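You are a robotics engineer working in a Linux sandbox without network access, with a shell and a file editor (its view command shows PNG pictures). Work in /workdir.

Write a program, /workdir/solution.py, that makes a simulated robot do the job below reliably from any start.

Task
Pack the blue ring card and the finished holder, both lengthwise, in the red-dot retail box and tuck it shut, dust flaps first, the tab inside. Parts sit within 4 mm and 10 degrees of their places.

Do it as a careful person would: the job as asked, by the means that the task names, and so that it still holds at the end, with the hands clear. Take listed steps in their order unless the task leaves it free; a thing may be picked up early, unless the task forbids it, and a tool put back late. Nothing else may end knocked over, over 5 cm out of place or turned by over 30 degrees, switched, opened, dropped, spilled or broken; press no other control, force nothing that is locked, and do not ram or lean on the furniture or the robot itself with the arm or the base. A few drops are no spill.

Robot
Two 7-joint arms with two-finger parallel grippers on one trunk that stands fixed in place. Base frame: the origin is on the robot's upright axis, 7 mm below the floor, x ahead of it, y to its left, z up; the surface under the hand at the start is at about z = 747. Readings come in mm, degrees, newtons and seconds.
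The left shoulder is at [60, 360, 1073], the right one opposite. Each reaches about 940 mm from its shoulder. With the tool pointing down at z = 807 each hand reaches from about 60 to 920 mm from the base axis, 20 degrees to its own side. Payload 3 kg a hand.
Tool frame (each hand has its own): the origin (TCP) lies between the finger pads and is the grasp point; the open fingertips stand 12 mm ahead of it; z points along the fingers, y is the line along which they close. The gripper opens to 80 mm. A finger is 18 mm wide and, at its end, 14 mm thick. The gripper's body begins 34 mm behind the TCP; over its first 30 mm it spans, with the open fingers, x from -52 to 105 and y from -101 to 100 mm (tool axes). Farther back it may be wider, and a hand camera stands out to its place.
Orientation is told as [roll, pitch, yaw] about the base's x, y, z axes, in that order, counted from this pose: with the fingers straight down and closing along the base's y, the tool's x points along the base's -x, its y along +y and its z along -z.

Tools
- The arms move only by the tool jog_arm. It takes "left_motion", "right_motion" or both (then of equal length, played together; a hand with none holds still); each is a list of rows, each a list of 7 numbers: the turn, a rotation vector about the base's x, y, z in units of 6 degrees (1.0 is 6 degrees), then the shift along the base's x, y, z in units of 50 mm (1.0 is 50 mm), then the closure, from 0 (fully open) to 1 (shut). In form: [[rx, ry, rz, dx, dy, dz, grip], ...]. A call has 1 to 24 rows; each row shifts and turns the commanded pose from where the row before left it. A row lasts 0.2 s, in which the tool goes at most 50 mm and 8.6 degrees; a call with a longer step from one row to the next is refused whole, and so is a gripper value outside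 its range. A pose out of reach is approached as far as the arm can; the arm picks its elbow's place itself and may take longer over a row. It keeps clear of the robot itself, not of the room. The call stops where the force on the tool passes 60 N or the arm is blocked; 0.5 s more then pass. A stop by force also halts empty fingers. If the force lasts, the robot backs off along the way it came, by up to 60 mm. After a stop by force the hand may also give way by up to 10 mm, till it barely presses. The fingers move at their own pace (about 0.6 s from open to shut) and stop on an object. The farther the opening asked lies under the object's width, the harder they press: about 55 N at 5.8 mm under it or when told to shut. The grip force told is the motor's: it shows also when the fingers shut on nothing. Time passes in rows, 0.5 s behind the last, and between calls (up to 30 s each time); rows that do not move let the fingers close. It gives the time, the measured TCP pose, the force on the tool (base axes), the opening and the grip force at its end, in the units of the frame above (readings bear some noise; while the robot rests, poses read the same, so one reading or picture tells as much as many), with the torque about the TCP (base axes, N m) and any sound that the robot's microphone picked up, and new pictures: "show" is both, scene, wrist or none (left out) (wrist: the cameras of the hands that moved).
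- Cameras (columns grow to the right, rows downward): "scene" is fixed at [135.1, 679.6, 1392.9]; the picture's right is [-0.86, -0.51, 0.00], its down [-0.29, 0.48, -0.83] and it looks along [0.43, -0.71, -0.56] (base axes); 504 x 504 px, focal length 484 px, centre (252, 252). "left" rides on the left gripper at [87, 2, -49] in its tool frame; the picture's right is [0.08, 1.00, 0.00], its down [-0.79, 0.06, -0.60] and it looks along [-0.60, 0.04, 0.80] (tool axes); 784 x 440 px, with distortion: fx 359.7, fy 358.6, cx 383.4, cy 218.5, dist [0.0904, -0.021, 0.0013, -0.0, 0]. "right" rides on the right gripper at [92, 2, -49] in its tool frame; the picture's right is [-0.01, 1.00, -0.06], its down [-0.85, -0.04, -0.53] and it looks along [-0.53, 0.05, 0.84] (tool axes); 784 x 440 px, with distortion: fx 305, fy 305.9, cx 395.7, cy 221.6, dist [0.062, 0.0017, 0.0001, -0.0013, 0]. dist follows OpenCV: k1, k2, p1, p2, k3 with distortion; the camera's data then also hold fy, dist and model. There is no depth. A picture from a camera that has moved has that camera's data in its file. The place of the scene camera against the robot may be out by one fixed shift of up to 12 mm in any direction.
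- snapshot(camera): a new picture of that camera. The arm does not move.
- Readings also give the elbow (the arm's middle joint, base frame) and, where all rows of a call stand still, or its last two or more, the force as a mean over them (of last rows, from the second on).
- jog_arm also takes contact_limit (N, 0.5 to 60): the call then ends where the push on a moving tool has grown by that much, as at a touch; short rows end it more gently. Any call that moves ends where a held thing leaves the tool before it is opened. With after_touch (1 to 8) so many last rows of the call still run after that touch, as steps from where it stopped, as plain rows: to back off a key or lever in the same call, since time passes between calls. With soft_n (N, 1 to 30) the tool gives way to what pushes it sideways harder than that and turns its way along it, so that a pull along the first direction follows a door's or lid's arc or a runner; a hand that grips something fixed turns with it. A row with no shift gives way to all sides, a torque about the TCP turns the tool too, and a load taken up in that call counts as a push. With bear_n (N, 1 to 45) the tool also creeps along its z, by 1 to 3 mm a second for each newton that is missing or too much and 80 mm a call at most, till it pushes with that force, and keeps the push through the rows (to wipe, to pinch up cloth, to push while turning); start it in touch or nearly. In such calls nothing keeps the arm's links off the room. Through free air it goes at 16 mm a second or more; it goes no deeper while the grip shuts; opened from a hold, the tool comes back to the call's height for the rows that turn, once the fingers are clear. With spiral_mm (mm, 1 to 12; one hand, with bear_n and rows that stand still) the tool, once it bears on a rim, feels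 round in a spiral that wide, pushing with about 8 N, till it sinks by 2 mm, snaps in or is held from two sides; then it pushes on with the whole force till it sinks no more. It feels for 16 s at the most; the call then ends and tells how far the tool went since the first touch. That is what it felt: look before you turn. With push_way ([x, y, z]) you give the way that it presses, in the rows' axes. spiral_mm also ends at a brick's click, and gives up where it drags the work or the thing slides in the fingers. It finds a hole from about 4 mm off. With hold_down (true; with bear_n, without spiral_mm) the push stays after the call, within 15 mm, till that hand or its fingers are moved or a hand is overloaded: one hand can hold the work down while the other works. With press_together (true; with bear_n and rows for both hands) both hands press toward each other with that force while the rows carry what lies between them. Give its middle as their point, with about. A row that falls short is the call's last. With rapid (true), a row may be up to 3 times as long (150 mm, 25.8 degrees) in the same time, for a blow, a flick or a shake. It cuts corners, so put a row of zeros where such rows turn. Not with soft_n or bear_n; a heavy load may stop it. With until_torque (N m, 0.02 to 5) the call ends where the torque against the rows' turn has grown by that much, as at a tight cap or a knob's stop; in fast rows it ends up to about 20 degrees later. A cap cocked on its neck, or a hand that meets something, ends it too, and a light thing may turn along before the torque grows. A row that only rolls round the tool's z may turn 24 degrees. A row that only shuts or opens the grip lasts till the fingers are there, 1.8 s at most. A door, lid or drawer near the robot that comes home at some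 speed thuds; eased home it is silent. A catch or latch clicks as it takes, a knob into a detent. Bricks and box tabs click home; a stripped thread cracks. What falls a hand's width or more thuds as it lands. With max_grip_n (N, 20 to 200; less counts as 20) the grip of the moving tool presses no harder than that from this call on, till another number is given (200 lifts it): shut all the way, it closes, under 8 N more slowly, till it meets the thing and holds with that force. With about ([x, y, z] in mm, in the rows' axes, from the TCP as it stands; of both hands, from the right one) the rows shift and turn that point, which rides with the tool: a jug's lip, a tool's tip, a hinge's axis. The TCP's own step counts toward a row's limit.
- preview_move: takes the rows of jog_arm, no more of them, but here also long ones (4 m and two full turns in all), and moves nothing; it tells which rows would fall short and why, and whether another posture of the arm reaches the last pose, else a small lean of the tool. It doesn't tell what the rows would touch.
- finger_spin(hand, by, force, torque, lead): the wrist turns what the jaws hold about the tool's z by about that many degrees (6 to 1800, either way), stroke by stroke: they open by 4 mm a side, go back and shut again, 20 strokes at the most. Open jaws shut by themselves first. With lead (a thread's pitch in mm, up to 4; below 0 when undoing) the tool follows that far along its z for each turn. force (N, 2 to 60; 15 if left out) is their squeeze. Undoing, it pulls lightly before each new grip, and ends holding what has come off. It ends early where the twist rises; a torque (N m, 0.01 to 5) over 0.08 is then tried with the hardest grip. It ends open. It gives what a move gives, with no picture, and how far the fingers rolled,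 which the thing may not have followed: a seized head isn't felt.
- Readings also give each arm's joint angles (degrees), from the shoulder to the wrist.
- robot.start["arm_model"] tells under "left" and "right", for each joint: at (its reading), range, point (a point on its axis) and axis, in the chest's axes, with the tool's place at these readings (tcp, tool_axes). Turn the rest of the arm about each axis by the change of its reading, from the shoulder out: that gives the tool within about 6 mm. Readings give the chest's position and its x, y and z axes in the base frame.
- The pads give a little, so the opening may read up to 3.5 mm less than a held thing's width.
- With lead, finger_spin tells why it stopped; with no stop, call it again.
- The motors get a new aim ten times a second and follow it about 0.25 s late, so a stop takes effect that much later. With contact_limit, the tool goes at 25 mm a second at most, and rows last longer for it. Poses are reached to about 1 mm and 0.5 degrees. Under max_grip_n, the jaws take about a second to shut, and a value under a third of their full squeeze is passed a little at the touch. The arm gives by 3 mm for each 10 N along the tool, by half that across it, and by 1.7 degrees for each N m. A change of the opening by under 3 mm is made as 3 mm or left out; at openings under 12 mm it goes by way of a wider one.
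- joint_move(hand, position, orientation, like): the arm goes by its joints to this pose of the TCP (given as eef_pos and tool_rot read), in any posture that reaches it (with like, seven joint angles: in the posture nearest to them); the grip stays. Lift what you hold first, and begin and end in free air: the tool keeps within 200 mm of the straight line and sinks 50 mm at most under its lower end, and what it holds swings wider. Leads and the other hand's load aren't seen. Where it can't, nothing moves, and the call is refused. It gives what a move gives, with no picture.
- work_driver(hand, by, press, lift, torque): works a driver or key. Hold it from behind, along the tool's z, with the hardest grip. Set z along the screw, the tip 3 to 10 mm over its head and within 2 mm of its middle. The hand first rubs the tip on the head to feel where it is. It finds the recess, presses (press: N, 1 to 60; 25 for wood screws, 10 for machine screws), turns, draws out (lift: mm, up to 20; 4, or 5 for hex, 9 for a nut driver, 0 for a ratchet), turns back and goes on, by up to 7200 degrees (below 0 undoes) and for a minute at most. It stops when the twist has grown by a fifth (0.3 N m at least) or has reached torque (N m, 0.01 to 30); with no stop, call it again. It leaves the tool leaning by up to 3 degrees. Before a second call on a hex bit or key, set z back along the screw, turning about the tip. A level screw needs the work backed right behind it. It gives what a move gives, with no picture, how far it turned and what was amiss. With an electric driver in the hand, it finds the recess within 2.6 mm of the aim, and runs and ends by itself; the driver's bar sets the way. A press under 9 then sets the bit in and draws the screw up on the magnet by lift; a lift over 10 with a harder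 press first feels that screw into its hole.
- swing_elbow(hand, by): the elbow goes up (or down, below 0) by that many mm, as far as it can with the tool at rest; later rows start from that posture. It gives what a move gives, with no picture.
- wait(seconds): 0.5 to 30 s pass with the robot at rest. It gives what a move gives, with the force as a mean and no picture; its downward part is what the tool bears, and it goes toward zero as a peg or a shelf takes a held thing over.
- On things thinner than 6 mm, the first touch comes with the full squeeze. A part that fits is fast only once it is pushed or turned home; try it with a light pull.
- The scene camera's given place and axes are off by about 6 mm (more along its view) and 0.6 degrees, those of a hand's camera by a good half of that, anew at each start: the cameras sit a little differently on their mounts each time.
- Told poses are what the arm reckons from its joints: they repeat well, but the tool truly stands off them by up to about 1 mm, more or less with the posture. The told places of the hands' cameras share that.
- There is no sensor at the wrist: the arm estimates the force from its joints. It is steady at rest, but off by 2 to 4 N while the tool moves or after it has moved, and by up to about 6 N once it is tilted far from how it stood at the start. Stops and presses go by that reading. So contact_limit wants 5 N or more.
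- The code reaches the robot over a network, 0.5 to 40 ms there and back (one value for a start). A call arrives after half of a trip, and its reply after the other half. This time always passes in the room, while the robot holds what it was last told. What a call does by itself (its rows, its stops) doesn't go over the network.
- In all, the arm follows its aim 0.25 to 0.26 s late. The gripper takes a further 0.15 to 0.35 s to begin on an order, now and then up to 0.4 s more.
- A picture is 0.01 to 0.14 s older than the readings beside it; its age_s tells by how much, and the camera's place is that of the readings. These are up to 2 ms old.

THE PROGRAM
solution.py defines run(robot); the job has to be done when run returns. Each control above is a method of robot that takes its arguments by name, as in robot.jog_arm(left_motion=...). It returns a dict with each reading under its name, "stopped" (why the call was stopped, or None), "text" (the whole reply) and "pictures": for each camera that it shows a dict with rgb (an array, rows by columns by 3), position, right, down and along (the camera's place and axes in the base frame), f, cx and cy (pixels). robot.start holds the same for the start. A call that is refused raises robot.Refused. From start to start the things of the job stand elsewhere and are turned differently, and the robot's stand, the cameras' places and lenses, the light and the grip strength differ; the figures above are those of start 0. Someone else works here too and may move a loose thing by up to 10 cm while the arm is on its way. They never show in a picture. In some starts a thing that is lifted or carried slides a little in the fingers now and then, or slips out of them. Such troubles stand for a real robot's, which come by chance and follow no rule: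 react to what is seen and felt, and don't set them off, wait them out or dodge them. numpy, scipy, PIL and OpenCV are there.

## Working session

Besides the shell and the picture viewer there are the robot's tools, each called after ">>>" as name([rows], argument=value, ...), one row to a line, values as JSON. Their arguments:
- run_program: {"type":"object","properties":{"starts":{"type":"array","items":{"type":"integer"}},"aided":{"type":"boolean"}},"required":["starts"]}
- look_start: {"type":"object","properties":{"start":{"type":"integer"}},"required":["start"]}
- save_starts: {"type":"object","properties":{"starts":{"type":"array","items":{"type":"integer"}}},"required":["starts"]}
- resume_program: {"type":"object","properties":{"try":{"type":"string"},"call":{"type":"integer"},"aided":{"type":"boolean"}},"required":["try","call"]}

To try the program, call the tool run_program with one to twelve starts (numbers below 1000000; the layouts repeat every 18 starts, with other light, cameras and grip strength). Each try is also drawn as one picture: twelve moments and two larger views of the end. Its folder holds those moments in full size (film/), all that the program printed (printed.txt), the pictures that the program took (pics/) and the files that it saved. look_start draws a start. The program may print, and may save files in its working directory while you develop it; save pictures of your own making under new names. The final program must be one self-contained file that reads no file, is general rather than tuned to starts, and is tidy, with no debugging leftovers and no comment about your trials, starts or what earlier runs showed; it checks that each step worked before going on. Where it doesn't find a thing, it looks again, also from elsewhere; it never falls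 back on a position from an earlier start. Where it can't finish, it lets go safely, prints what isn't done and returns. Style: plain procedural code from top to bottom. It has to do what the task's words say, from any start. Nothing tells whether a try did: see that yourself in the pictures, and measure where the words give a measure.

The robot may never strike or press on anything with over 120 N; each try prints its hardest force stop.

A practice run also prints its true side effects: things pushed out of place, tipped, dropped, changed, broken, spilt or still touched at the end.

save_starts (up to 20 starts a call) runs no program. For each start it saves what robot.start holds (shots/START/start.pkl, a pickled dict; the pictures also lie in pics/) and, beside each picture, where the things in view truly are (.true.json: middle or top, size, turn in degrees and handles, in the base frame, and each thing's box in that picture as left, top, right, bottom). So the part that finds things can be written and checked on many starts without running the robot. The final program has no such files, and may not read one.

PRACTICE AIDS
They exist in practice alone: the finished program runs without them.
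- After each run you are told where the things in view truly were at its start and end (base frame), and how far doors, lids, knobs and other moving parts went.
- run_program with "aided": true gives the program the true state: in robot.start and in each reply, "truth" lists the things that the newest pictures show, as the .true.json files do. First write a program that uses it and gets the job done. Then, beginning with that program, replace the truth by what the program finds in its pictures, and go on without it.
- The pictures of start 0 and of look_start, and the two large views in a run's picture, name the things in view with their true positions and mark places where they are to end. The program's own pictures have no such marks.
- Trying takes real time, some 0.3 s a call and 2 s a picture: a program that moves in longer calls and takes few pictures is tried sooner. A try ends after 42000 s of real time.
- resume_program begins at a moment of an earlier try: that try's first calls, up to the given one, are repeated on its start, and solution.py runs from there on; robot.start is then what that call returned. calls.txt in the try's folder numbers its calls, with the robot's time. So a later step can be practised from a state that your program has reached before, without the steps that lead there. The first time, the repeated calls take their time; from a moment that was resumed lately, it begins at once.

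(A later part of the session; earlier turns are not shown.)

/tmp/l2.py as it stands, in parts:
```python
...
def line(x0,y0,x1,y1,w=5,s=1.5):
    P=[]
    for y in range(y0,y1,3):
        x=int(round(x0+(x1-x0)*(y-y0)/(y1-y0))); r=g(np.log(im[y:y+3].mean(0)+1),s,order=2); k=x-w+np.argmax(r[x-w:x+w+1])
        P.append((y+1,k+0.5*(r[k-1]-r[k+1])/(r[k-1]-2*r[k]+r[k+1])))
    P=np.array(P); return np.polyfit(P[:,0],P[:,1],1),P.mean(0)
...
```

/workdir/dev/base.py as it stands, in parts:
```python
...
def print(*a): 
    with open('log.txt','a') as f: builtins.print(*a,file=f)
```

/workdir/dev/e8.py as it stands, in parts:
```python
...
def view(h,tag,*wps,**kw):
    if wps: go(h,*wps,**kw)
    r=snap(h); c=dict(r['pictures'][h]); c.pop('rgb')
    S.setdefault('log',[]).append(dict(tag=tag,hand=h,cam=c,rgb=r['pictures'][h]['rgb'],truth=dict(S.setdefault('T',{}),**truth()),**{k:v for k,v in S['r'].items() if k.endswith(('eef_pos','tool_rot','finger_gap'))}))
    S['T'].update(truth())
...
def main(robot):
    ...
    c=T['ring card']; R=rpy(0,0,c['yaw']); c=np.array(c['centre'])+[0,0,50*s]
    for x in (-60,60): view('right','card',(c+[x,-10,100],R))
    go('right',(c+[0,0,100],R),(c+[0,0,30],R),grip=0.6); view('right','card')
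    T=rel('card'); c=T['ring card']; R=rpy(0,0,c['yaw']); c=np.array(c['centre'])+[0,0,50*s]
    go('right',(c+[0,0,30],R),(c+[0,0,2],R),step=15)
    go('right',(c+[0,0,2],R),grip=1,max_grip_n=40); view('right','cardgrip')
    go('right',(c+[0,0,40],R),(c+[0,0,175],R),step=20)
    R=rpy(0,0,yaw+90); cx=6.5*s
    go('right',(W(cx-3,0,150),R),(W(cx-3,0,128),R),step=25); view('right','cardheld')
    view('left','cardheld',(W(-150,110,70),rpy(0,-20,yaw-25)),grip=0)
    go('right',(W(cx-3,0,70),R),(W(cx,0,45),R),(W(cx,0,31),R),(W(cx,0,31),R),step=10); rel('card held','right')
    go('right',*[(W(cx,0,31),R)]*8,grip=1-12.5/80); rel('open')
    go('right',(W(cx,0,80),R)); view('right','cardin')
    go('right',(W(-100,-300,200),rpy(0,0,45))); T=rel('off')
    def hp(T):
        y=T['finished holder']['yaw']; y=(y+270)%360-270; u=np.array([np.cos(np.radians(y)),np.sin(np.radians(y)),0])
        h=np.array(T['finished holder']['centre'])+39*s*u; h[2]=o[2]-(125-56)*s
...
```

View /tmp/m.png

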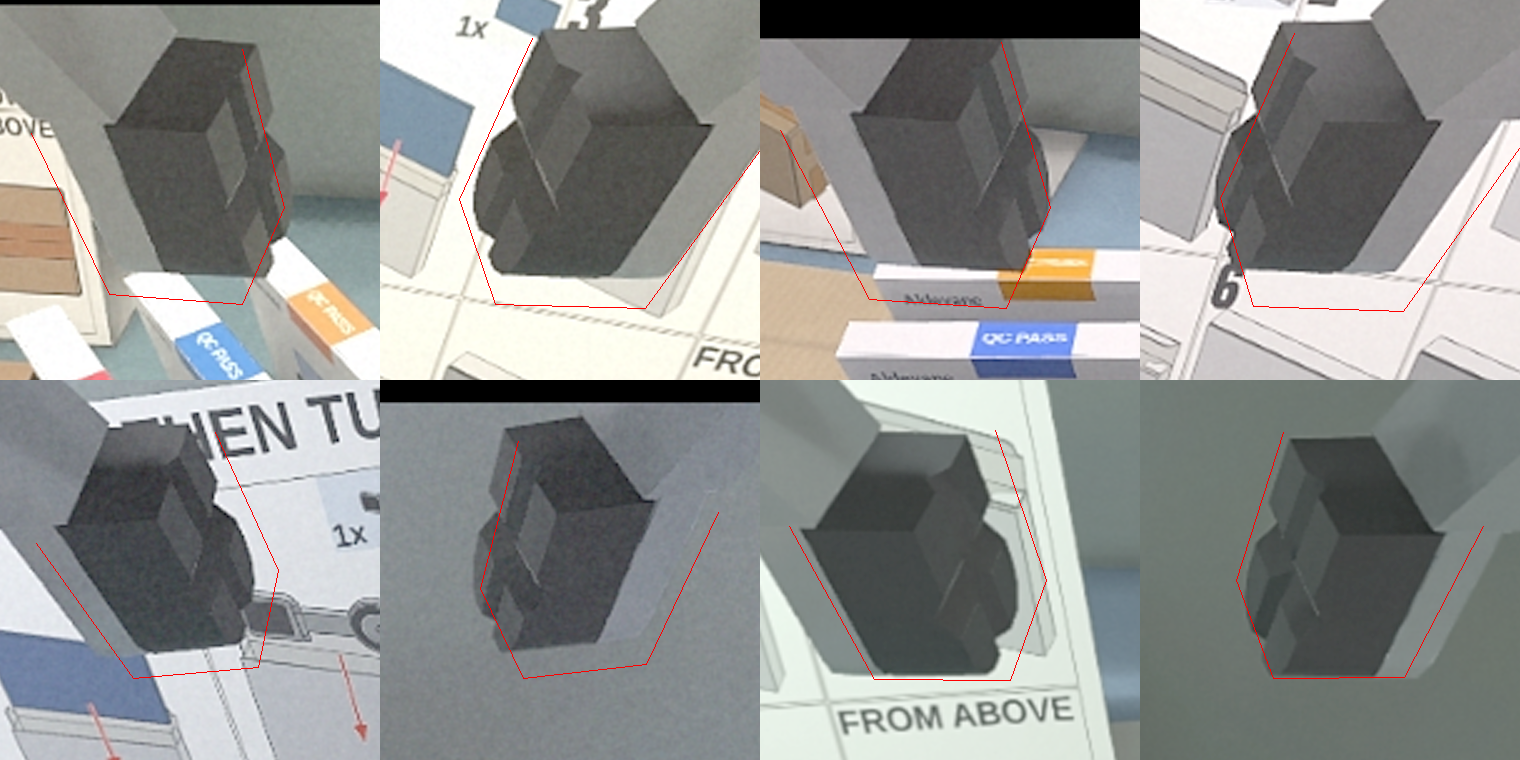

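```bash
cd /workdir && mkdir -p src && cat > src/a_head.py <<'EOF'
"""Pack the ring card and the holder into the red-dot retail box and tuck it shut.

Box frame: origin in the middle of the rim, x towards the lid's hinge, y along
the box to the left, z up.  Sizes are nominal millimetres; every frame carries
the scale that the cameras measured.
"""
from collections import namedtuple
from itertools import combinations

import cv2
import numpy as np
from scipy.spatial.transform import Rotation

Frame = namedtuple("Frame", "origin axes scale")
View = namedtuple("View", "origin axes lens dist rgb levels")

X, Y, Z = np.eye(3)
TOOL_DOWN = np.diag([-1.0, 1.0, -1.0])
BRIGHT, DARK, ANY = np.ones(3) / 3, -np.ones(3) / 3, np.zeros(3)
RED, BLUE = np.array([1.0, -1.0, 0.0]), np.array([-0.5, -0.5, 1.0])


class Trouble(Exception):
    """A step could not be done."""


# ---------------------------------------------------------------- geometry

def turn(axis, degrees):
    return Rotation.from_rotvec(np.multiply(axis, degrees), degrees=True).as_matrix()


def at(frame, x, y, z):
    """The base point that lies at these true millimetres in a frame."""
    return frame.origin + frame.axes @ [x, y, z]


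def within(frame, point):
    return (point - frame.origin) @ frame.axes


def subframe(frame, x, y, z, axes=np.eye(3)):
    """A frame at these nominal millimetres in another one."""
    origin = frame.origin + frame.scale * frame.axes @ [x, y, z]
    return Frame(origin, frame.axes @ axes, frame.scale)


def heading(frame):
    return np.degrees(np.arctan2(frame.axes[1, 0], frame.axes[0, 0]))


EOF
cat > src/b_models.py <<'EOF'
# ------------------------------------------------------------- edge models
# A model is a list of short edges [start, end, normal, colour].  Each bounds a
# face with that outward normal, which lies to its left as seen from outside
# and stands out from its surroundings by that colour.

def edges(points, normal, colour):
    model = []
    for a, b in zip(points, points[1:]):
        stops = np.linspace(a, b, 2 + int(np.linalg.norm(np.subtract(b, a)) / 20))
        model += [[p, q, normal, colour] for p, q in zip(stops, stops[1:])]
    return model


def strip(a, b, normal, width, colour):
    """The two long sides of a narrow face that runs from a to b."""
    side = np.cross(normal, np.subtract(b, a))
    side = side * width / 2 / np.linalg.norm(side)
    return edges([a - side, b - side], normal, colour) + edges([b + side, a + side], normal, colour)


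def arc(x, y, z, radius, first, last, count):
    angles = np.radians(np.linspace(first, last, count + 1))
    return [np.array([x, y + radius * np.cos(a), z + radius * np.sin(a)]) for a in angles]


def half_turned(model):
    flip = np.array([-1, -1, 1])
    return [[a * flip, b * flip, normal * flip, colour] for a, b, normal, colour in model]


def mirrored(model, axis):
    flip = 1 - 2 * axis
    return [[b * flip, a * flip, normal * flip, colour] for a, b, normal, colour in model]


def pad_model(gap, thick=10.5, tip=10.0, top=-6.0):
    """The black finger pads, in the tool frame."""
    inner, outer = gap / 2 + 2.5, gap / 2 + thick
    pad = (edges([(9, outer, top + 1), (9, outer, 2), (9, outer, tip - 1)], X, DARK)
           + edges([(9, outer - 1, tip), (9, inner, tip)], X, DARK)
           + edges([(-7, outer, top), (8, outer, top)], -Z, DARK))
    return pad + mirrored(pad, Y)


EOF
cat > src/c_fit.py <<'EOF'
# ------------------------------------------------------------------ vision

def project(view, points):
    local = (points - view.origin) @ view.axes
    depth = np.maximum(local[..., 2], 1.0)
    x, y = np.clip(local[..., 0] / depth, -2, 2), np.clip(local[..., 1] / depth, -2, 2)
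    k1, k2, p1, p2, k3 = view.dist
    r2 = np.minimum(x * x + y * y, 2.5)
    gain = 1 + r2 * (k1 + r2 * (k2 + r2 * k3))
    u = x * gain + 2 * p1 * x * y + p2 * (r2 + 2 * x * x)
    v = y * gain + 2 * p2 * x * y + p1 * (r2 + 2 * y * y)
    return np.stack([u, v], -1) * np.diag(view.lens)[:2] + view.lens[:2, 2]


def sample(image, pixels):
    """Image values at a 2-D array of pixels; NaN outside the picture."""
    return cv2.remap(image, pixels.astype(np.float32), None, cv2.INTER_LINEAR,
                     borderMode=cv2.BORDER_CONSTANT, borderValue=(np.nan,) * 3)


def make_view(picture, shift):
    rgb = picture["rgb"].astype(np.float32)
    rgb /= rgb.mean()
    lens = np.array([[picture["f"], 0, picture["cx"]],
                     [0, picture.get("fy", picture["f"]), picture["cy"]], [0, 0, 1.0]])
    return View(np.add(picture["position"], shift),
                np.column_stack([picture[key] for key in ("right", "down", "along")]),
                lens, np.array(picture.get("dist", np.zeros(5)), float), rgb,
                {blur: cv2.GaussianBlur(rgb, (0, 0), 0.8 * blur) for blur in (1, 2, 4)})


def blank_fingers(view, tool, gap):
    for side in (1, -1):
        corners = [at(tool, x, side * (gap / 2 + y), z) for x in (-11, 11)
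                   for y, z in ((-2, 14), (17, 14), (-2, -9), (30, -30))]
        hull = cv2.convexHull(project(view, np.array(corners)).astype(np.int32))
        for image in view.levels.values():
            cv2.fillConvexPoly(image, hull, (np.nan,) * 3)


def contrasts(view, model, origins, matrices, blur):
    """The contrast across each edge in each pose; NaN where it can't be seen."""
    start, end, normal, colour = np.transpose(model, (1, 0, 2))
    placed = np.stack([start, end])[:, None] @ matrices.transpose(0, 2, 1) + origins[:, None]
    sight = view.origin - placed[0]
    facing = ((normal @ matrices.transpose(0, 2, 1)) * sight).sum(-1) / np.linalg.norm(sight, axis=-1)
    a, b = project(view, placed)
    across = (b - a)[..., ::-1] * [1, -1]
    across *= blur / (np.linalg.norm(across, axis=-1, keepdims=True) + 1e-6)
    image = view.levels[blur]
    spots = [a + share * (b - a) for share in (0.1, 0.3, 0.5, 0.7, 0.9)]
    step = np.mean([sample(image, p + across) - sample(image, p - across) for p in spots], 0)
    contrast = np.where(colour.any(1), (step * colour).sum(-1), 0.5 * np.abs(step).mean(-1))
    return np.where(np.median(facing, 0) > 0.08, contrast, np.nan)


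def fit(views, model, guess, shift=(0, 0, 0), tilt=(0, 0, 0), grow=0.0, blurs=(4, 2, 1), seeds=600):
    """Fit a model within these ranges (mm and degrees, in its own axes) of a guess.

    A cloud of poses is drawn again and again round its best members.  Gives
    the frame and the share of the visible edges that the pictures bear out.
    """
    model, ranges = np.array(model, float), np.array([*shift, *tilt, grow], float)
    rng = np.random.default_rng(0)

    def poses(cloud):
        change = np.clip(cloud, -1, 1) * ranges
        axes = guess.axes @ Rotation.from_rotvec(change[:, 3:6], degrees=True).as_matrix()
        return guess.origin + change[:, :3] @ guess.axes.T, axes, guess.scale * (1 + change[:, 6])

    def evidence(cloud, blur):
        origins, axes, scales = poses(cloud)
        return np.hstack([contrasts(v, model, origins, axes * scales[:, None, None], blur) for v in views])

    cloud = rng.uniform(-1, 1, (seeds, 7))
    for blur in blurs:
        for _ in range(16 if blur == blurs[-1] else 6):
            scores = np.nansum(np.arcsinh(evidence(cloud, blur) / 0.05), 1)
            best = cloud[np.argsort(-scores)[:30]]
            a, b, c = best[rng.integers(0, 30, (3, 120))]
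            cloud = np.vstack([best, np.clip(a + 0.7 * (b - c), -1, 1)])
    found = evidence(best[:1], blurs[-1])
    frame = Frame(*(values[0] for values in poses(best[:1])))
    return frame, (found > 0.025).sum() / max(np.isfinite(found).sum(), len(model) / 4)


EOF
cat > dev/lab.py <<'EOF'
import glob,pickle,sys,time
for _f in sorted(glob.glob('/workdir/src/[a-d]_*.py')): exec(open(_f).read())
np.set_printoptions(precision=2,suppress=True,linewidth=170)
def load(d): return pickle.load(open(d+'/views.pkl','rb'))
def toolf(v,h=None):
    h=h or v['hand']; return Frame(np.array(v[h+'_eef_pos']),Rotation.from_euler('xyz',v[h+'_tool_rot'],degrees=True).as_matrix()@TOOL_DOWN,1.0)
def mk(v,mount=np.zeros(3),blank=True):
    t=toolf(v); w=make_view(dict(v['cam'],rgb=v['rgb']),t.axes@mount)
    if blank: blank_fingers(w,t,v[v['hand']+'_finger_gap'])
    return w
def overlay(view,items,centre=None,half=None,N=(520,400)):
    im=np.clip(view.rgb/2.2,0,1)**0.8*255
    P=np.vstack([f.origin+np.array(m)[:,:2].reshape(-1,3)@f.axes.T*f.scale for m,f in items]); uv=np.clip(project(view,P),0,[784,440])
    c=(uv.min(0)+uv.max(0))/2; k=-max(((uv.max(0)-uv.min(0))+30)/N)
    M=np.array([[k,0,c[0]-k*N[0]/2],[0,k,c[1]-k*N[1]/2]])
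    im=cv2.warpAffine(im.astype(np.uint8),M,N,flags=cv2.INTER_CUBIC|cv2.WARP_INVERSE_MAP)
    for m,f in items:
        m=np.array(m,float); con=contrasts(view,m,f.origin[None],f.axes[None]*f.scale,1)[0]
        q=(project(view,f.origin+m[:,:2]@f.axes.T*f.scale)-M[:,2])/k
        for (a,b),c in zip(q,con):
            a,b=a+.2*(b-a),b+.2*(a-b)
            if np.isfinite(c): cv2.line(im,tuple((a*16).astype(int).tolist()),tuple((b*16).astype(int).tolist()),(255,255,0) if c>0.025 else (255,0,0),1,cv2.LINE_AA,4)
    return im
def sheet(T,cols):
    T=list(T)
    while len(T)%cols: T.append(T[0]*0)
    cv2.imwrite('/tmp/m.png',np.vstack([np.hstack(T[i:i+cols]) for i in range(0,len(T),cols)])[:,:,::-1])
RUNS=sorted(glob.glob('/workdir/runs/010_*')+glob.glob('/workdir/runs/016_*'))
EOF
cat > dev/t1.py <<'EOF'
exec(open('/workdir/dev/lab.py').read())
T=[]
for d in RUNS[:6]:
    L=load(d)
    for h,tags in(('right',('over','box0','box1','cardin')),('left',('over','holder0','box3','holderheld'))):
        out=[]
        for t in tags:
            v=[v for v in L if v['tag']==t and v['hand']==h][-1]; w=mk(v,blank=False); g=v[h+'_finger_gap']; t0=time.time()
            f,q=fit([w],pad_model(g),toolf(v),shift=(7,7,7),blurs=(2,1),seeds=3000)
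            out.append(f"{g:.0f} {-within(toolf(v),f.origin).round(1)} {q:.1f}")
            if len(T)<8 and t in('over','cardin','box3'): T.append(overlay(w,[(pad_model(g),f)],N=(760,220)))
        print(d[-7:],h[0],*out,round(time.time()-t0,2))
sheet(T,2)
EOF
python dev/t1.py
```

```text
_start0 r 80 [-1.1 -0.8  3.5] 0.9 56 [ 0.5 -0.2  4.1] 1.0 56 [ 0.3 -0.6  4.4] 1.0 12 [ 3.3 -0.5  2.2] 1.0 0.03
_start0 l 80 [ 3.2  1.1 -1.1] 0.8 56 [ 4.7  1.2 -3. ] 1.0 50 [ 4.6  0.8 -2.6] 0.9 5 [ 7.   0.7 -4.5] 1.0 0.02
_start7 r 80 [-2.1 -1.3 -1.1] 1.0 56 [-1.1 -1.2 -1.5] 0.9 56 [-2.  -1.2 -0.1] 0.8 13 [ 2.4 -1.4 -3.6] 0.8 0.03
_start7 l 80 [ 2.3 -0.4 -6.6] 0.8 56 [ 2.8 -0.1 -1.5] 1.0 50 [ 3.  -0.  -1.6] 1.0 4 [ 7.  -0.4 -4.7] 1.0 0.02
start19 r 80 [ 2.1  0.7 -7. ] 0.8 56 [ 2.   0.5 -7. ] 0.8 56 [ 1.6  0.7 -7. ] 0.8 13 [ 1.5 -0.2 -7. ] 0.6 0.02
start19 l 80 [ 5.  -1.2 -5.1] 0.8 56 [ 5.7 -1.2 -5.2] 1.0 50 [ 5.9 -1.4 -4.9] 1.0 5 [ 7.  -1.4 -5.7] 1.0 0.02
start20 r 80 [ 2.1  3.7 -1.6] 0.9 56 [ 3.   3.8 -1.9] 1.0 56 [ 3.   3.6 -1.6] 0.9 12 [ 7.   3.9 -4.1] 0.9 0.02
start20 l 80 [6.  1.2 6.1] 1.0 56 [6.7 1.3 6. ] 0.9 50 [6.7 1.7 6.3] 1.0 5 [7.  1.3 5.2] 1.0 0.02
start21 r 80 [ 0.6 -0.4 -1.5] 0.9 56 [ 1.4 -0.1 -2.3] 0.9 56 [ 1. -0. -2.] 0.9 13 [ 5.5 -0.5 -4.3] 0.9 0.02
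start21 l 80 [ 4.7 -2.6 -3.7] 1.0 56 [ 5.9 -2.6 -4.8] 1.0 50 [ 6.  -2.6 -4.8] 1.0 5 [-4.8  0.3  3.1] 1.0 0.02
start22 r 80 [-1.2  2.8 -4.8] 1.0 56 [-0.8  3.4 -4.8] 0.8 56 [-1.   3.  -5.5] 0.9 13 [ 2.3  3.6 -6.9] 0.8 0.02
start22 l 80 [ 6.3 -0.  -4.2] 1.0 56 [ 7.   0.7 -4.9] 1.0 50 [ 7.   0.7 -4.9] 1.0 5 [-3.1  1.5  2.2] 1.0 0.02
```

View /tmp/m.png

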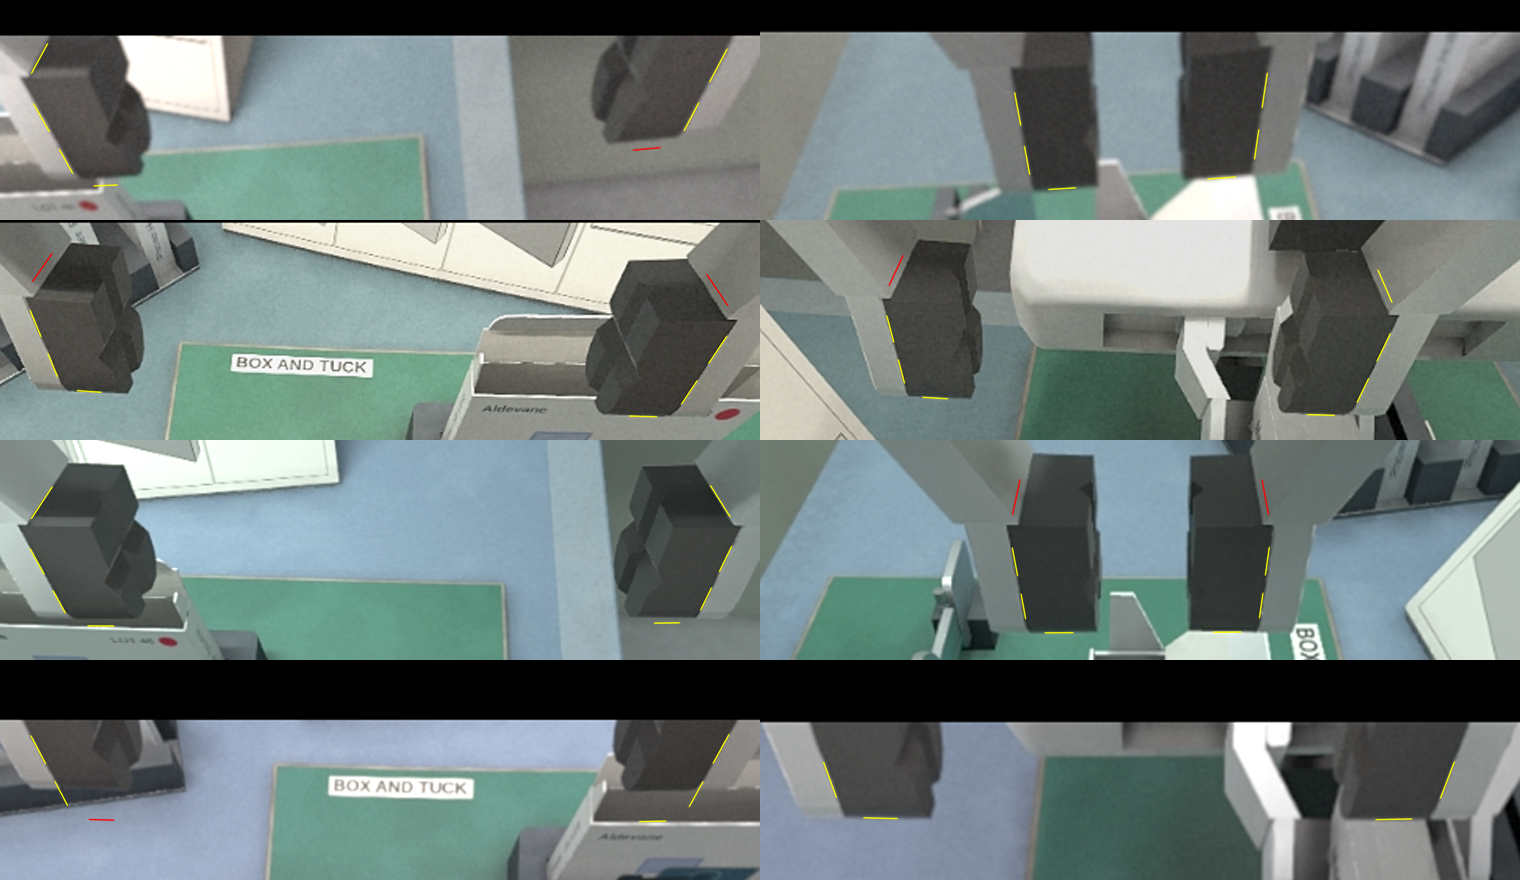

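```bash
cd /workdir && cat > dev/ba.py <<'EOF'
exec(open('/workdir/dev/lab.py').read())
from scipy.optimize import least_squares
sift=cv2.SIFT_create(1500,contrastThreshold=0.02,enable_precise_upscale=True); bf=cv2.BFMatcher()
def calib(V,free_f=False):
    F=[]
    for v in V:
        kp,de=sift.detectAndCompute(cv2.cvtColor(v['rgb'],cv2.COLOR_RGB2GRAY),None); w=mk(v)
        if de is None or len(kp)<10: continue
        n=cv2.undistortPoints(np.array([k.pt for k in kp]).reshape(-1,1,2),w.lens,w.dist).reshape(-1,2)
        F.append((n,de,w,toolf(v)))
    I,J,NA,NB=[],[],[],[]
    for i,j in combinations(range(len(F)),2):
        m=[a for a,b in bf.knnMatch(F[i][1],F[j][1],k=2) if a.distance<0.72*b.distance]
        m=[a for a in m if np.linalg.norm(F[i][0][a.queryIdx]-F[j][0][a.trainIdx])>0.02]
        if np.linalg.norm(F[i][2].origin-F[j][2].origin)<40: continue
        for a in m[:80]: I.append(i);J.append(j);NA.append(F[i][0][a.queryIdx]);NB.append(F[j][0][a.trainIdx])
    NA,NB=np.array(NA),np.array(NB); O=np.array([f[2].origin for f in F]); A=np.array([f[2].axes for f in F]); T=np.array([f[3].axes for f in F])
    def res(p):
        o=O+T@p[:3]; a=A@Rotation.from_rotvec(p[3:6],degrees=True).as_matrix(); k=1+p[6]/100*free_f
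        u=np.einsum('nij,nj->ni',a[I],np.c_[NA/k,np.ones(len(I))]); w=np.einsum('nij,nj->ni',a[J],np.c_[NB/k,np.ones(len(I))]); b=o[J]-o[I]
        u/=np.linalg.norm(u,axis=1)[:,None]; w/=np.linalg.norm(w,axis=1)[:,None]
        return 350*(np.cross(u,w)*b).sum(1)/np.sqrt((np.cross(b,u)**2).sum(1)+(np.cross(b,w)**2).sum(1))
    p=np.zeros(7)
    for sc in(3,1,0.4): p=least_squares(lambda p:np.r_[res(p),0.01*p],p,loss='arctan',f_scale=sc).x
    r=res(p); return p,(abs(r)<1).sum(),r[abs(r)<1].std()
if __name__=='__main__':
  out={}
  for d in RUNS:
    L=load(d)
    for h in('right','left'):
        V=[v for v in L if v['hand']==h]; p,n,sd=calib(V); q,_,sd2=calib(V,True); out[d,h]=p
        print(d[-7:],h[0],p[:6],n,round(sd,2),'| f',q[[0,1,2,6]],round(sd2,2))
  pickle.dump(out,open('/workdir/dev/mounts.pkl','wb'))
EOF
python dev/ba.py
```

```text
_start0 r [-3.46 -0.89  4.42 -0.22 -0.02  0.22] 1027 0.42 | f [-2.22 -0.72  3.06  0.65] 0.42
_start0 l [ 2.02  0.48  2.96 -0.5   0.37 -0.05] 898 0.35 | f [ 3.27  0.46 -2.83  0.69] 0.34
_start7 r [-2.99 -1.07  2.8  -0.55 -0.05 -0.15] 1069 0.36 | f [-2.36 -1.04  1.91  0.47] 0.36
_start7 l [ 0.22 -0.03 -0.29  0.07  0.    0.04] 1160 0.36 | f [ 0.11 -0.01 -0.1  -0.09] 0.36
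start19 r [ 0.09 -0.84 -5.35 -0.22  0.33 -0.54] 1121 0.37 | f [ 0.92 -0.67 -7.09  0.74] 0.36
start19 l [ 2.8  -1.27 -4.01  0.22 -0.07 -0.08] 1164 0.39 | f [ 2.72 -1.33 -3.92 -0.07] 0.38
start20 r [-1.37  2.95 -0.99 -0.02  0.11  0.29] 1399 0.36 | f [-1.05  3.18 -1.46  0.41] 0.35
start20 l [ 3.3   1.02  6.32  0.    0.16 -0.22] 1397 0.4 | f [ 2.96  0.86  7.55 -0.39] 0.4
start21 r [-0.76  0.27  0.5  -0.24  0.15  0.4 ] 815 0.41 | f [-0.02  0.61 -0.78  0.54] 0.4
start21 l [ 1.37 -2.8  -4.01  0.13  0.1   0.12] 1083 0.42 | f [ 1.61 -2.82 -4.61  0.2 ] 0.42
start22 r [-2.75  2.4  -2.92 -0.6   0.35 -0.12] 685 0.44 | f [-3.13  1.69 -1.7  -0.43] 0.43
start22 l [ 3.63 -0.21 -5.97  0.35 -0.24 -0.47] 909 0.49 | f [ 2.63 -0.56 -4.09 -0.66] 0.48
start23 r [-2.63  1.72  2.86  0.19  0.06  0.07] 877 0.34 | f [-2.14  1.9   2.13  0.47] 0.33
start23 l [ 5.21  3.09 -8.36  0.36  0.1  -0.03] 1699 0.38 | f [ 5.18  3.09 -8.3  -0.04] 0.38
start24 r [ 4.72 -2.06 -5.41 -0.13  0.15  0.04] 954 0.33 | f [ 5.24 -1.56 -6.88  0.41] 0.33
start24 l [ 3.94 -0.91 -6.36 -0.05  0.03  0.06] 980 0.38 | f [ 3.89 -0.88 -6.31 -0.03] 0.38
start26 r [ 1.7   2.5   1.34 -0.19  0.3  -0.43] 1003 0.41 | f [2.03 2.55 0.78 0.27] 0.42
start26 l [ 0.62  0.71 -3.07 -0.01  0.02  0.16] 1572 0.5 | f [ 0.38  0.6  -1.62 -0.37] 0.49
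start27 r [ 0.13 -0.59  0.36 -0.1   0.07 -0.08] 792 0.31 | f [ 1.8   0.47 -2.57  0.84] 0.32
start27 l [ 5.41  0.21 -3.94 -0.02  0.05  0.16] 1295 0.4 | f [ 5.66  0.24 -4.27  0.18] 0.4
```

```bash
cd /workdir && cat > dev/t2.py <<'EOF'
exec(open('/workdir/dev/lab.py').read())
from scipy.optimize import minimize
BA=pickle.load(open('/workdir/dev/mounts.pkl','rb'))
def pm(gap,q):
    g=gap/2; a,b,top,c=q
    pad=(edges([(9,g+b,-3),(9,g+(a+b)/2,3),(9,g+a,9)],X,DARK)+edges([(9,g+8,11),(9,g+2,11)],X,DARK)+edges([(-7,g+c,top),(8,g+c,top)],-Z,DARK))
    return np.array(pad+mirrored(pad,Y),float)
C={}
for d in RUNS:
    L=load(d)
    for h,tags in(('right',(('over',0),('box0',0),('card',0),('card',1),('card',2),('cardin',0),('holderheld',0))),('left',(('over',0),('holder0',0),('holder1',2),('box2',1),('box3',2),('cardheld',0)))):
        V=[]
        for t,i in tags:
            v=[v for v in L if v['tag']==t and v['hand']==h][i]; w=mk(v,blank=False); f=toolf(v)
            V.append((w._replace(origin=within(f,w.origin),axes=f.axes.T@w.axes,rgb=None,levels={1:w.levels[1]}),v[h+'_finger_gap']))
        C[d,h]=V
def score(V,P,q):
    P=np.atleast_2d(P); R=Rotation.from_rotvec(P[:,3:4]*V[0][0].axes[:,2],degrees=True).as_matrix()
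    return sum(np.nansum(np.arcsinh(contrasts(w,pm(g,q),-P[:,:3],R,1)/0.05),1) for w,g in V)
q=np.array([9.2,9.8,-5,10.]); M={k:np.r_[BA[k][:3],0] for k in C}; rng=np.random.default_rng(0)
def fitcam(k,q,sds):
    for sd in sds:
        P=M[k]+rng.normal(0,sd,(300,4))*[1,1,1,.2]+rng.normal(0,2*sd,(300,1))*[-.78,0,.6,0]; P[0]=M[k]; s=score(C[k],P,q); M[k]=P[s.argmax()]
    return s.max()
for k in C: fitcam(k,q,(1.5,1.5,1,.5,.3))
for it in range(3):
    for dq in(np.array([1,1,0,1.]),):
        r=[(sum(fitcam(k,q+t*dq,(.25,.1,.05)) for k in C),t) for t in(-.4,-.2,0,.2,.4)]; q=q+max(r)[1]*dq
    for k in C: fitcam(k,q,(.3,.15,.07))
    r=minimize(lambda q:-sum(score(C[k],M[k],q)[0] for k in C),q,method='Nelder-Mead',options=dict(maxfev=60,initial_simplex=np.vstack([q,q+.4*np.eye(4)]))); q=r.x; print(q,-r.fun)
for k in C: fitcam(k,q,(.3,.15,.07)); print(k[0][-7:],k[1][0],M[k],M[k][:3]-BA[k][:3])
print(np.median([M[k][:3]-BA[k][:3] for k in C],0),np.mean([M[k] for k in C],0))
pickle.dump(M,open('/workdir/dev/mounts_f.pkl','wb'))
EOF
time python dev/t2.py
```

```text
[ 9.47  9.5  -5.07  9.82] 2015.507569025008
[ 9.47  9.49 -5.09  9.68] 2022.9501254258357
[ 9.47  9.48 -5.1   9.6 ] 2024.2266714744155
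_start0 r [-2.16 -0.52  6.62 -0.07] [1.3  0.37 2.2 ]
_start0 l [ 1.91  1.    0.74 -0.04] [-0.11  0.52 -2.22]
_start7 r [-3.67 -1.17  2.48  0.06] [-0.68 -0.09 -0.31]
_start7 l [ 0.51 -0.17  1.13  0.05] [ 0.28 -0.14  1.42]
start19 r [ 0.06  0.53 -7.38  0.74] [-0.03  1.37 -2.03]
start19 l [ 3.36 -1.16 -2.34  0.1 ] [0.57 0.11 1.67]
start20 r [ 0.12  3.61  1.89 -0.45] [1.48 0.65 2.88]
start20 l [4.2  1.48 8.96 0.32] [0.9  0.46 2.64]
start21 r [-1.48 -0.38  0.01 -0.7 ] [-0.72 -0.65 -0.49]
start21 l [ 3.01 -2.46 -1.23  0.  ] [1.63 0.34 2.78]
start22 r [-3.11  3.05 -1.99 -0.23] [-0.36  0.64  0.93]
start22 l [ 4.68  0.2  -2.26  0.39] [1.06 0.41 3.71]
start23 r [-2.04  1.88  4.67 -0.31] [0.58 0.16 1.8 ]
start23 l [ 6.12  3.65 -4.87  0.14] [0.91 0.55 3.49]
start24 r [ 4.5  -1.45 -4.9  -0.13] [-0.22  0.61  0.51]
start24 l [ 5.16 -1.32 -3.45 -0.01] [ 1.22 -0.41  2.91]
start26 r [0.21 3.49 2.59 0.03] [-1.49  0.99  1.25]
start26 l [ 1.43  0.52 -1.45 -0.01] [ 0.81 -0.19  1.62]
start27 r [ 0.94 -0.25 -0.4   0.  ] [ 0.82  0.34 -0.76]
start27 l [ 5.19 -0.05 -2.37 -0.15] [-0.22 -0.26  1.56]
[0.57 0.36 1.59] [ 1.45  0.52 -0.18 -0.01]
real	0m13.229s
user	0m12.985s
sys	0m0.436s
```

```bash
cd /workdir && python - <<'EOF'
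s=open('/workdir/src/b_models.py').read()
s=s[:s.index('def pad_model')]+'''def pad_model(gap):
    """The black finger pads, in the tool frame."""
    inner, outer = gap / 2 + 2, gap / 2 + 9.5
    pad = (edges([(9, outer, -4), (9, outer, 3), (9, outer, 9)], X, DARK)
           + edges([(9, outer - 1, 11), (9, inner, 11)], X, DARK)
           + edges([(-7, outer, -5.1), (8, outer, -5.1)], -Z, DARK))
    return pad + mirrored(pad, Y)


FRONT_RIM = strip((-12, -80, 0), (-12, 80, 0), Z, 1.3, BRIGHT)
RED_DOT = edges(arc(-12.5, -66, -15, 6.5, 360, 0, 8), -X, RED)
CORNER = (edges([(-12.5, 82.5, -3), (-12.5, 82.5, -80)], -X, ANY)
          + edges([(-12.5, 82.5, -3), (-12.5, 82.5, -80)], Y, ANY))
BOX_SIDE = CORNER + mirrored(CORNER, Y)
BOX = FRONT_RIM + BOX_SIDE + half_turned(BOX_SIDE)


'''
open('/workdir/src/b_models.py','w').write(s)
EOF
cat >> dev/lab.py <<'EOF'
try: MF=pickle.load(open('/workdir/dev/mounts_f.pkl','rb'))
except Exception: MF={}
def tbox(v,s=None):
    T=v['truth']; b=T['red-dot retail box']; l=T['red-dot retail box lid']; ax=l['axis']; s=T['packing pallet']['size'][0]/620
    yaw=0.5*(np.degrees(np.arctan2(-ax[0],ax[1]))+b['yaw']+90); A=turn(Z,yaw)
    o=0.5*(np.array(b['centre'])+[0,0,62.5*s]+np.array(l['pivot'])-s*A@[11.8,0,0.5])
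    return Frame(o,A,s)
def views(d,L,tag,h=None): 
    V=[v for v in L if v['tag']==tag and h in(None,v['hand'])]; return V,[mk(v,MF[d,v['hand']][:3]) for v in V]
def diff(t,f): return np.r_[within(t,f.origin),Rotation.from_matrix(t.axes.T@f.axes).as_rotvec(degrees=True),100*(f.scale/t.scale-1)]
EOF
cat > dev/t3.py <<'EOF'
exec(open('/workdir/dev/lab.py').read())
T=[];D={}
for d in RUNS:
    L=load(d); out=[]
    for tag in('box0','box1','box2'):
        V,W=views(d,L,tag); t=tbox(V[-1])
        f,q=fit(W,BOX,t,shift=(5,5,5),tilt=(0,0,3),grow=0.03,blurs=(2,1))
        g,_=fit(W,RED_DOT,f,shift=(0,8,8)); g2,_=fit(W,half_turned(RED_DOT),f,shift=(0,8,8))
        D.setdefault(tag,[]).append(np.r_[diff(t,f)[[0,1,2,5,6]],q,diff(f,g)[1:3]/t.scale])
        if d[-2:] in('26','22') and tag!='box1': T+=[overlay(w,[(BOX,f),(RED_DOT,g),(half_turned(RED_DOT),g2)],N=(390,400)) for w in W[::2]]
for k in D: print(k); print(np.array(D[k]))
sheet(T,4)
EOF
time python dev/t3.py
```

```text
box0
[[-0.23 -0.28 -1.53  0.18 -0.3   0.9  -1.25  1.47]
 [-0.75 -1.72 -2.18 -0.28 -0.56  0.93 -1.31  1.69]
 [ 0.36 -1.68  0.47 -0.7  -2.84  0.87 -1.96  0.65]
 [ 0.73 -0.04 -0.98  0.03  0.24  0.87 -1.36  1.5 ]
 [ 1.01 -0.73  0.61  0.06 -0.67  0.94 -0.71  1.57]
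 [ 0.66  0.28 -1.65 -0.66  1.09  0.82 -2.38  1.88]
 [ 0.56 -0.42 -1.06  0.17 -0.56  0.93 -1.3   1.41]
 [ 1.06 -1.34 -1.68 -0.32 -0.76  0.91 -1.23  1.51]
 [ 0.58 -0.39 -0.7  -0.07  0.16  0.89 -1.81  0.96]
 [ 0.47 -1.17 -1.59  0.07 -0.34  0.92 -1.1   1.36]]
box1
[[-0.32 -0.36 -1.56  0.19 -0.44  0.87 -1.24  1.25]
 [-0.38 -1.94 -2.44 -0.03 -1.11  0.81 -1.86  1.36]
 [-0.23 -2.81  0.77 -0.13 -2.96  0.83 -1.87  0.58]
 [ 0.31 -1.21 -0.87  0.   -0.72  0.8  -0.7   1.29]
 [ 0.93 -1.13  0.27  0.4  -0.65  0.87 -0.88  1.63]
 [ 0.82  0.09 -1.69 -0.08 -0.14  0.71 -3.95  1.67]
 [ 0.84 -0.85 -1.28  0.23 -0.47  0.81 -0.78  1.06]
 [ 0.55 -1.48 -1.56 -0.04 -0.85  0.86 -1.17  1.27]
 [ 0.79  0.12 -1.72 -0.17  0.73  0.8  -2.51  1.07]
 [ 0.63 -1.34 -1.46  0.08 -0.58  0.84 -1.44  1.36]]
box2
[[-0.26  2.04 -2.15  0.01 -0.23  0.93 -1.72 -1.99]
 [-0.12  0.13 -1.84  0.13 -0.04  0.89 -2.21  1.06]
 [ 0.13  1.66 -1.98  0.17 -2.08  0.9  -3.89 -0.34]
 [ 0.16  0.4  -0.57 -0.54 -0.67  0.87 -3.22  1.28]
 [ 0.03  1.26 -2.1   0.25 -0.95  0.95 -1.96 -0.66]
 [ 1.6   2.07  0.62  0.18 -1.5   0.88 -1.76  0.82]
 [ 0.28 -1.06 -1.81  0.05 -0.    0.95  0.41 -1.11]
 [-0.25  0.76 -1.67 -0.06 -0.61  0.91 -1.84  0.23]
 [ 0.09 -0.11 -1.26  0.06  0.06  0.88 -0.87  0.73]
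 [ 0.36 -0.32 -1.48  0.3   0.48  0.93 -1.62  1.72]]
real	0m9.370s
user	0m9.337s
sys	0m0.248s
```

View /tmp/m.png

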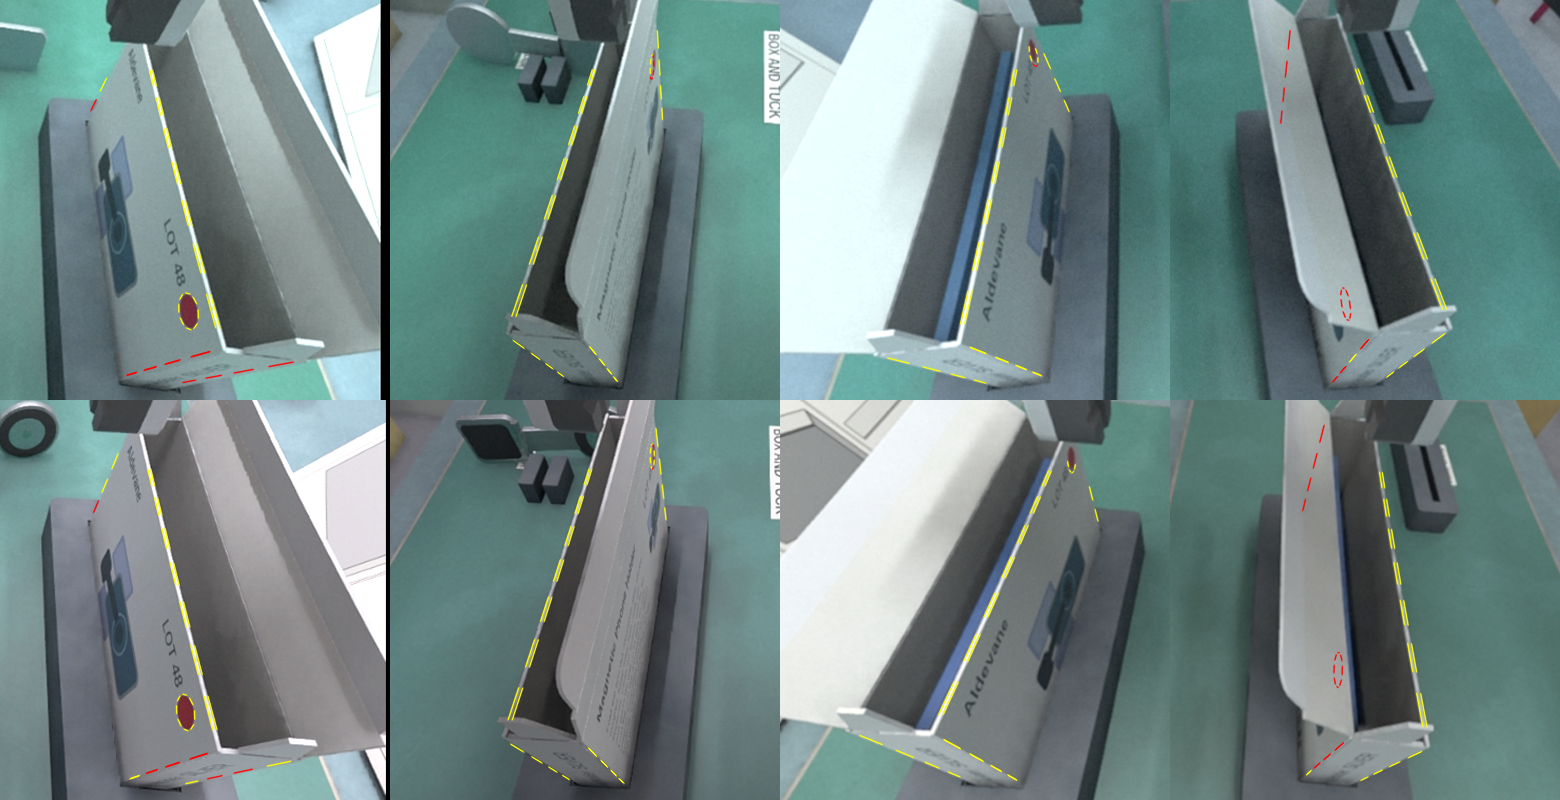

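```bash
cd /workdir && cat > dev/t4.py <<'EOF'
exec(open('/workdir/dev/lab.py').read())
T=[]
for d,h,tag in(('19','right','box0'),('21','right','box0'),('22','left','box2')):
    d='/workdir/runs/016_start'+d; L=load(d)
    V,W=views(d,L,tag); t=tbox(V[-1]); v=V[0]; w=mk(v,MF[d,h][:3],blank=False); print(v['cam']['f'],v['cam']['dist'],[x[h+'_finger_gap'] for x in V],v['truth']['red-dot retail box']['size'],t.scale)
    f,q=fit(W,BOX,t,shift=(5,5,5),tilt=(0,0,3),grow=0.03,blurs=(2,1))
    T.append(np.hstack([overlay(w,[(pad_model(v[h+'_finger_gap']),toolf(v))],N=(700,330))]+[overlay(w,[(BOX,f)],N=(290,330)) for w in W]))
sheet(T,1)
EOF
python dev/t4.py
```

```text
331.8 [ 0.07 -0.02 -0.    0.    0.  ] [56.2, 56.2, 56.2] [154.0, 23.0, 116.0] 0.9306451612903226
350.2 [ 0.09 -0.02  0.    0.    0.  ] [56.2, 56.2, 56.2] [156.0, 24.0, 118.0] 0.9483870967741935
373.9 [ 0.1  -0.03 -0.    0.    0.  ] [55.8, 55.8, 55.8] [163.0, 25.0, 124.0] 0.9887096774193549
```

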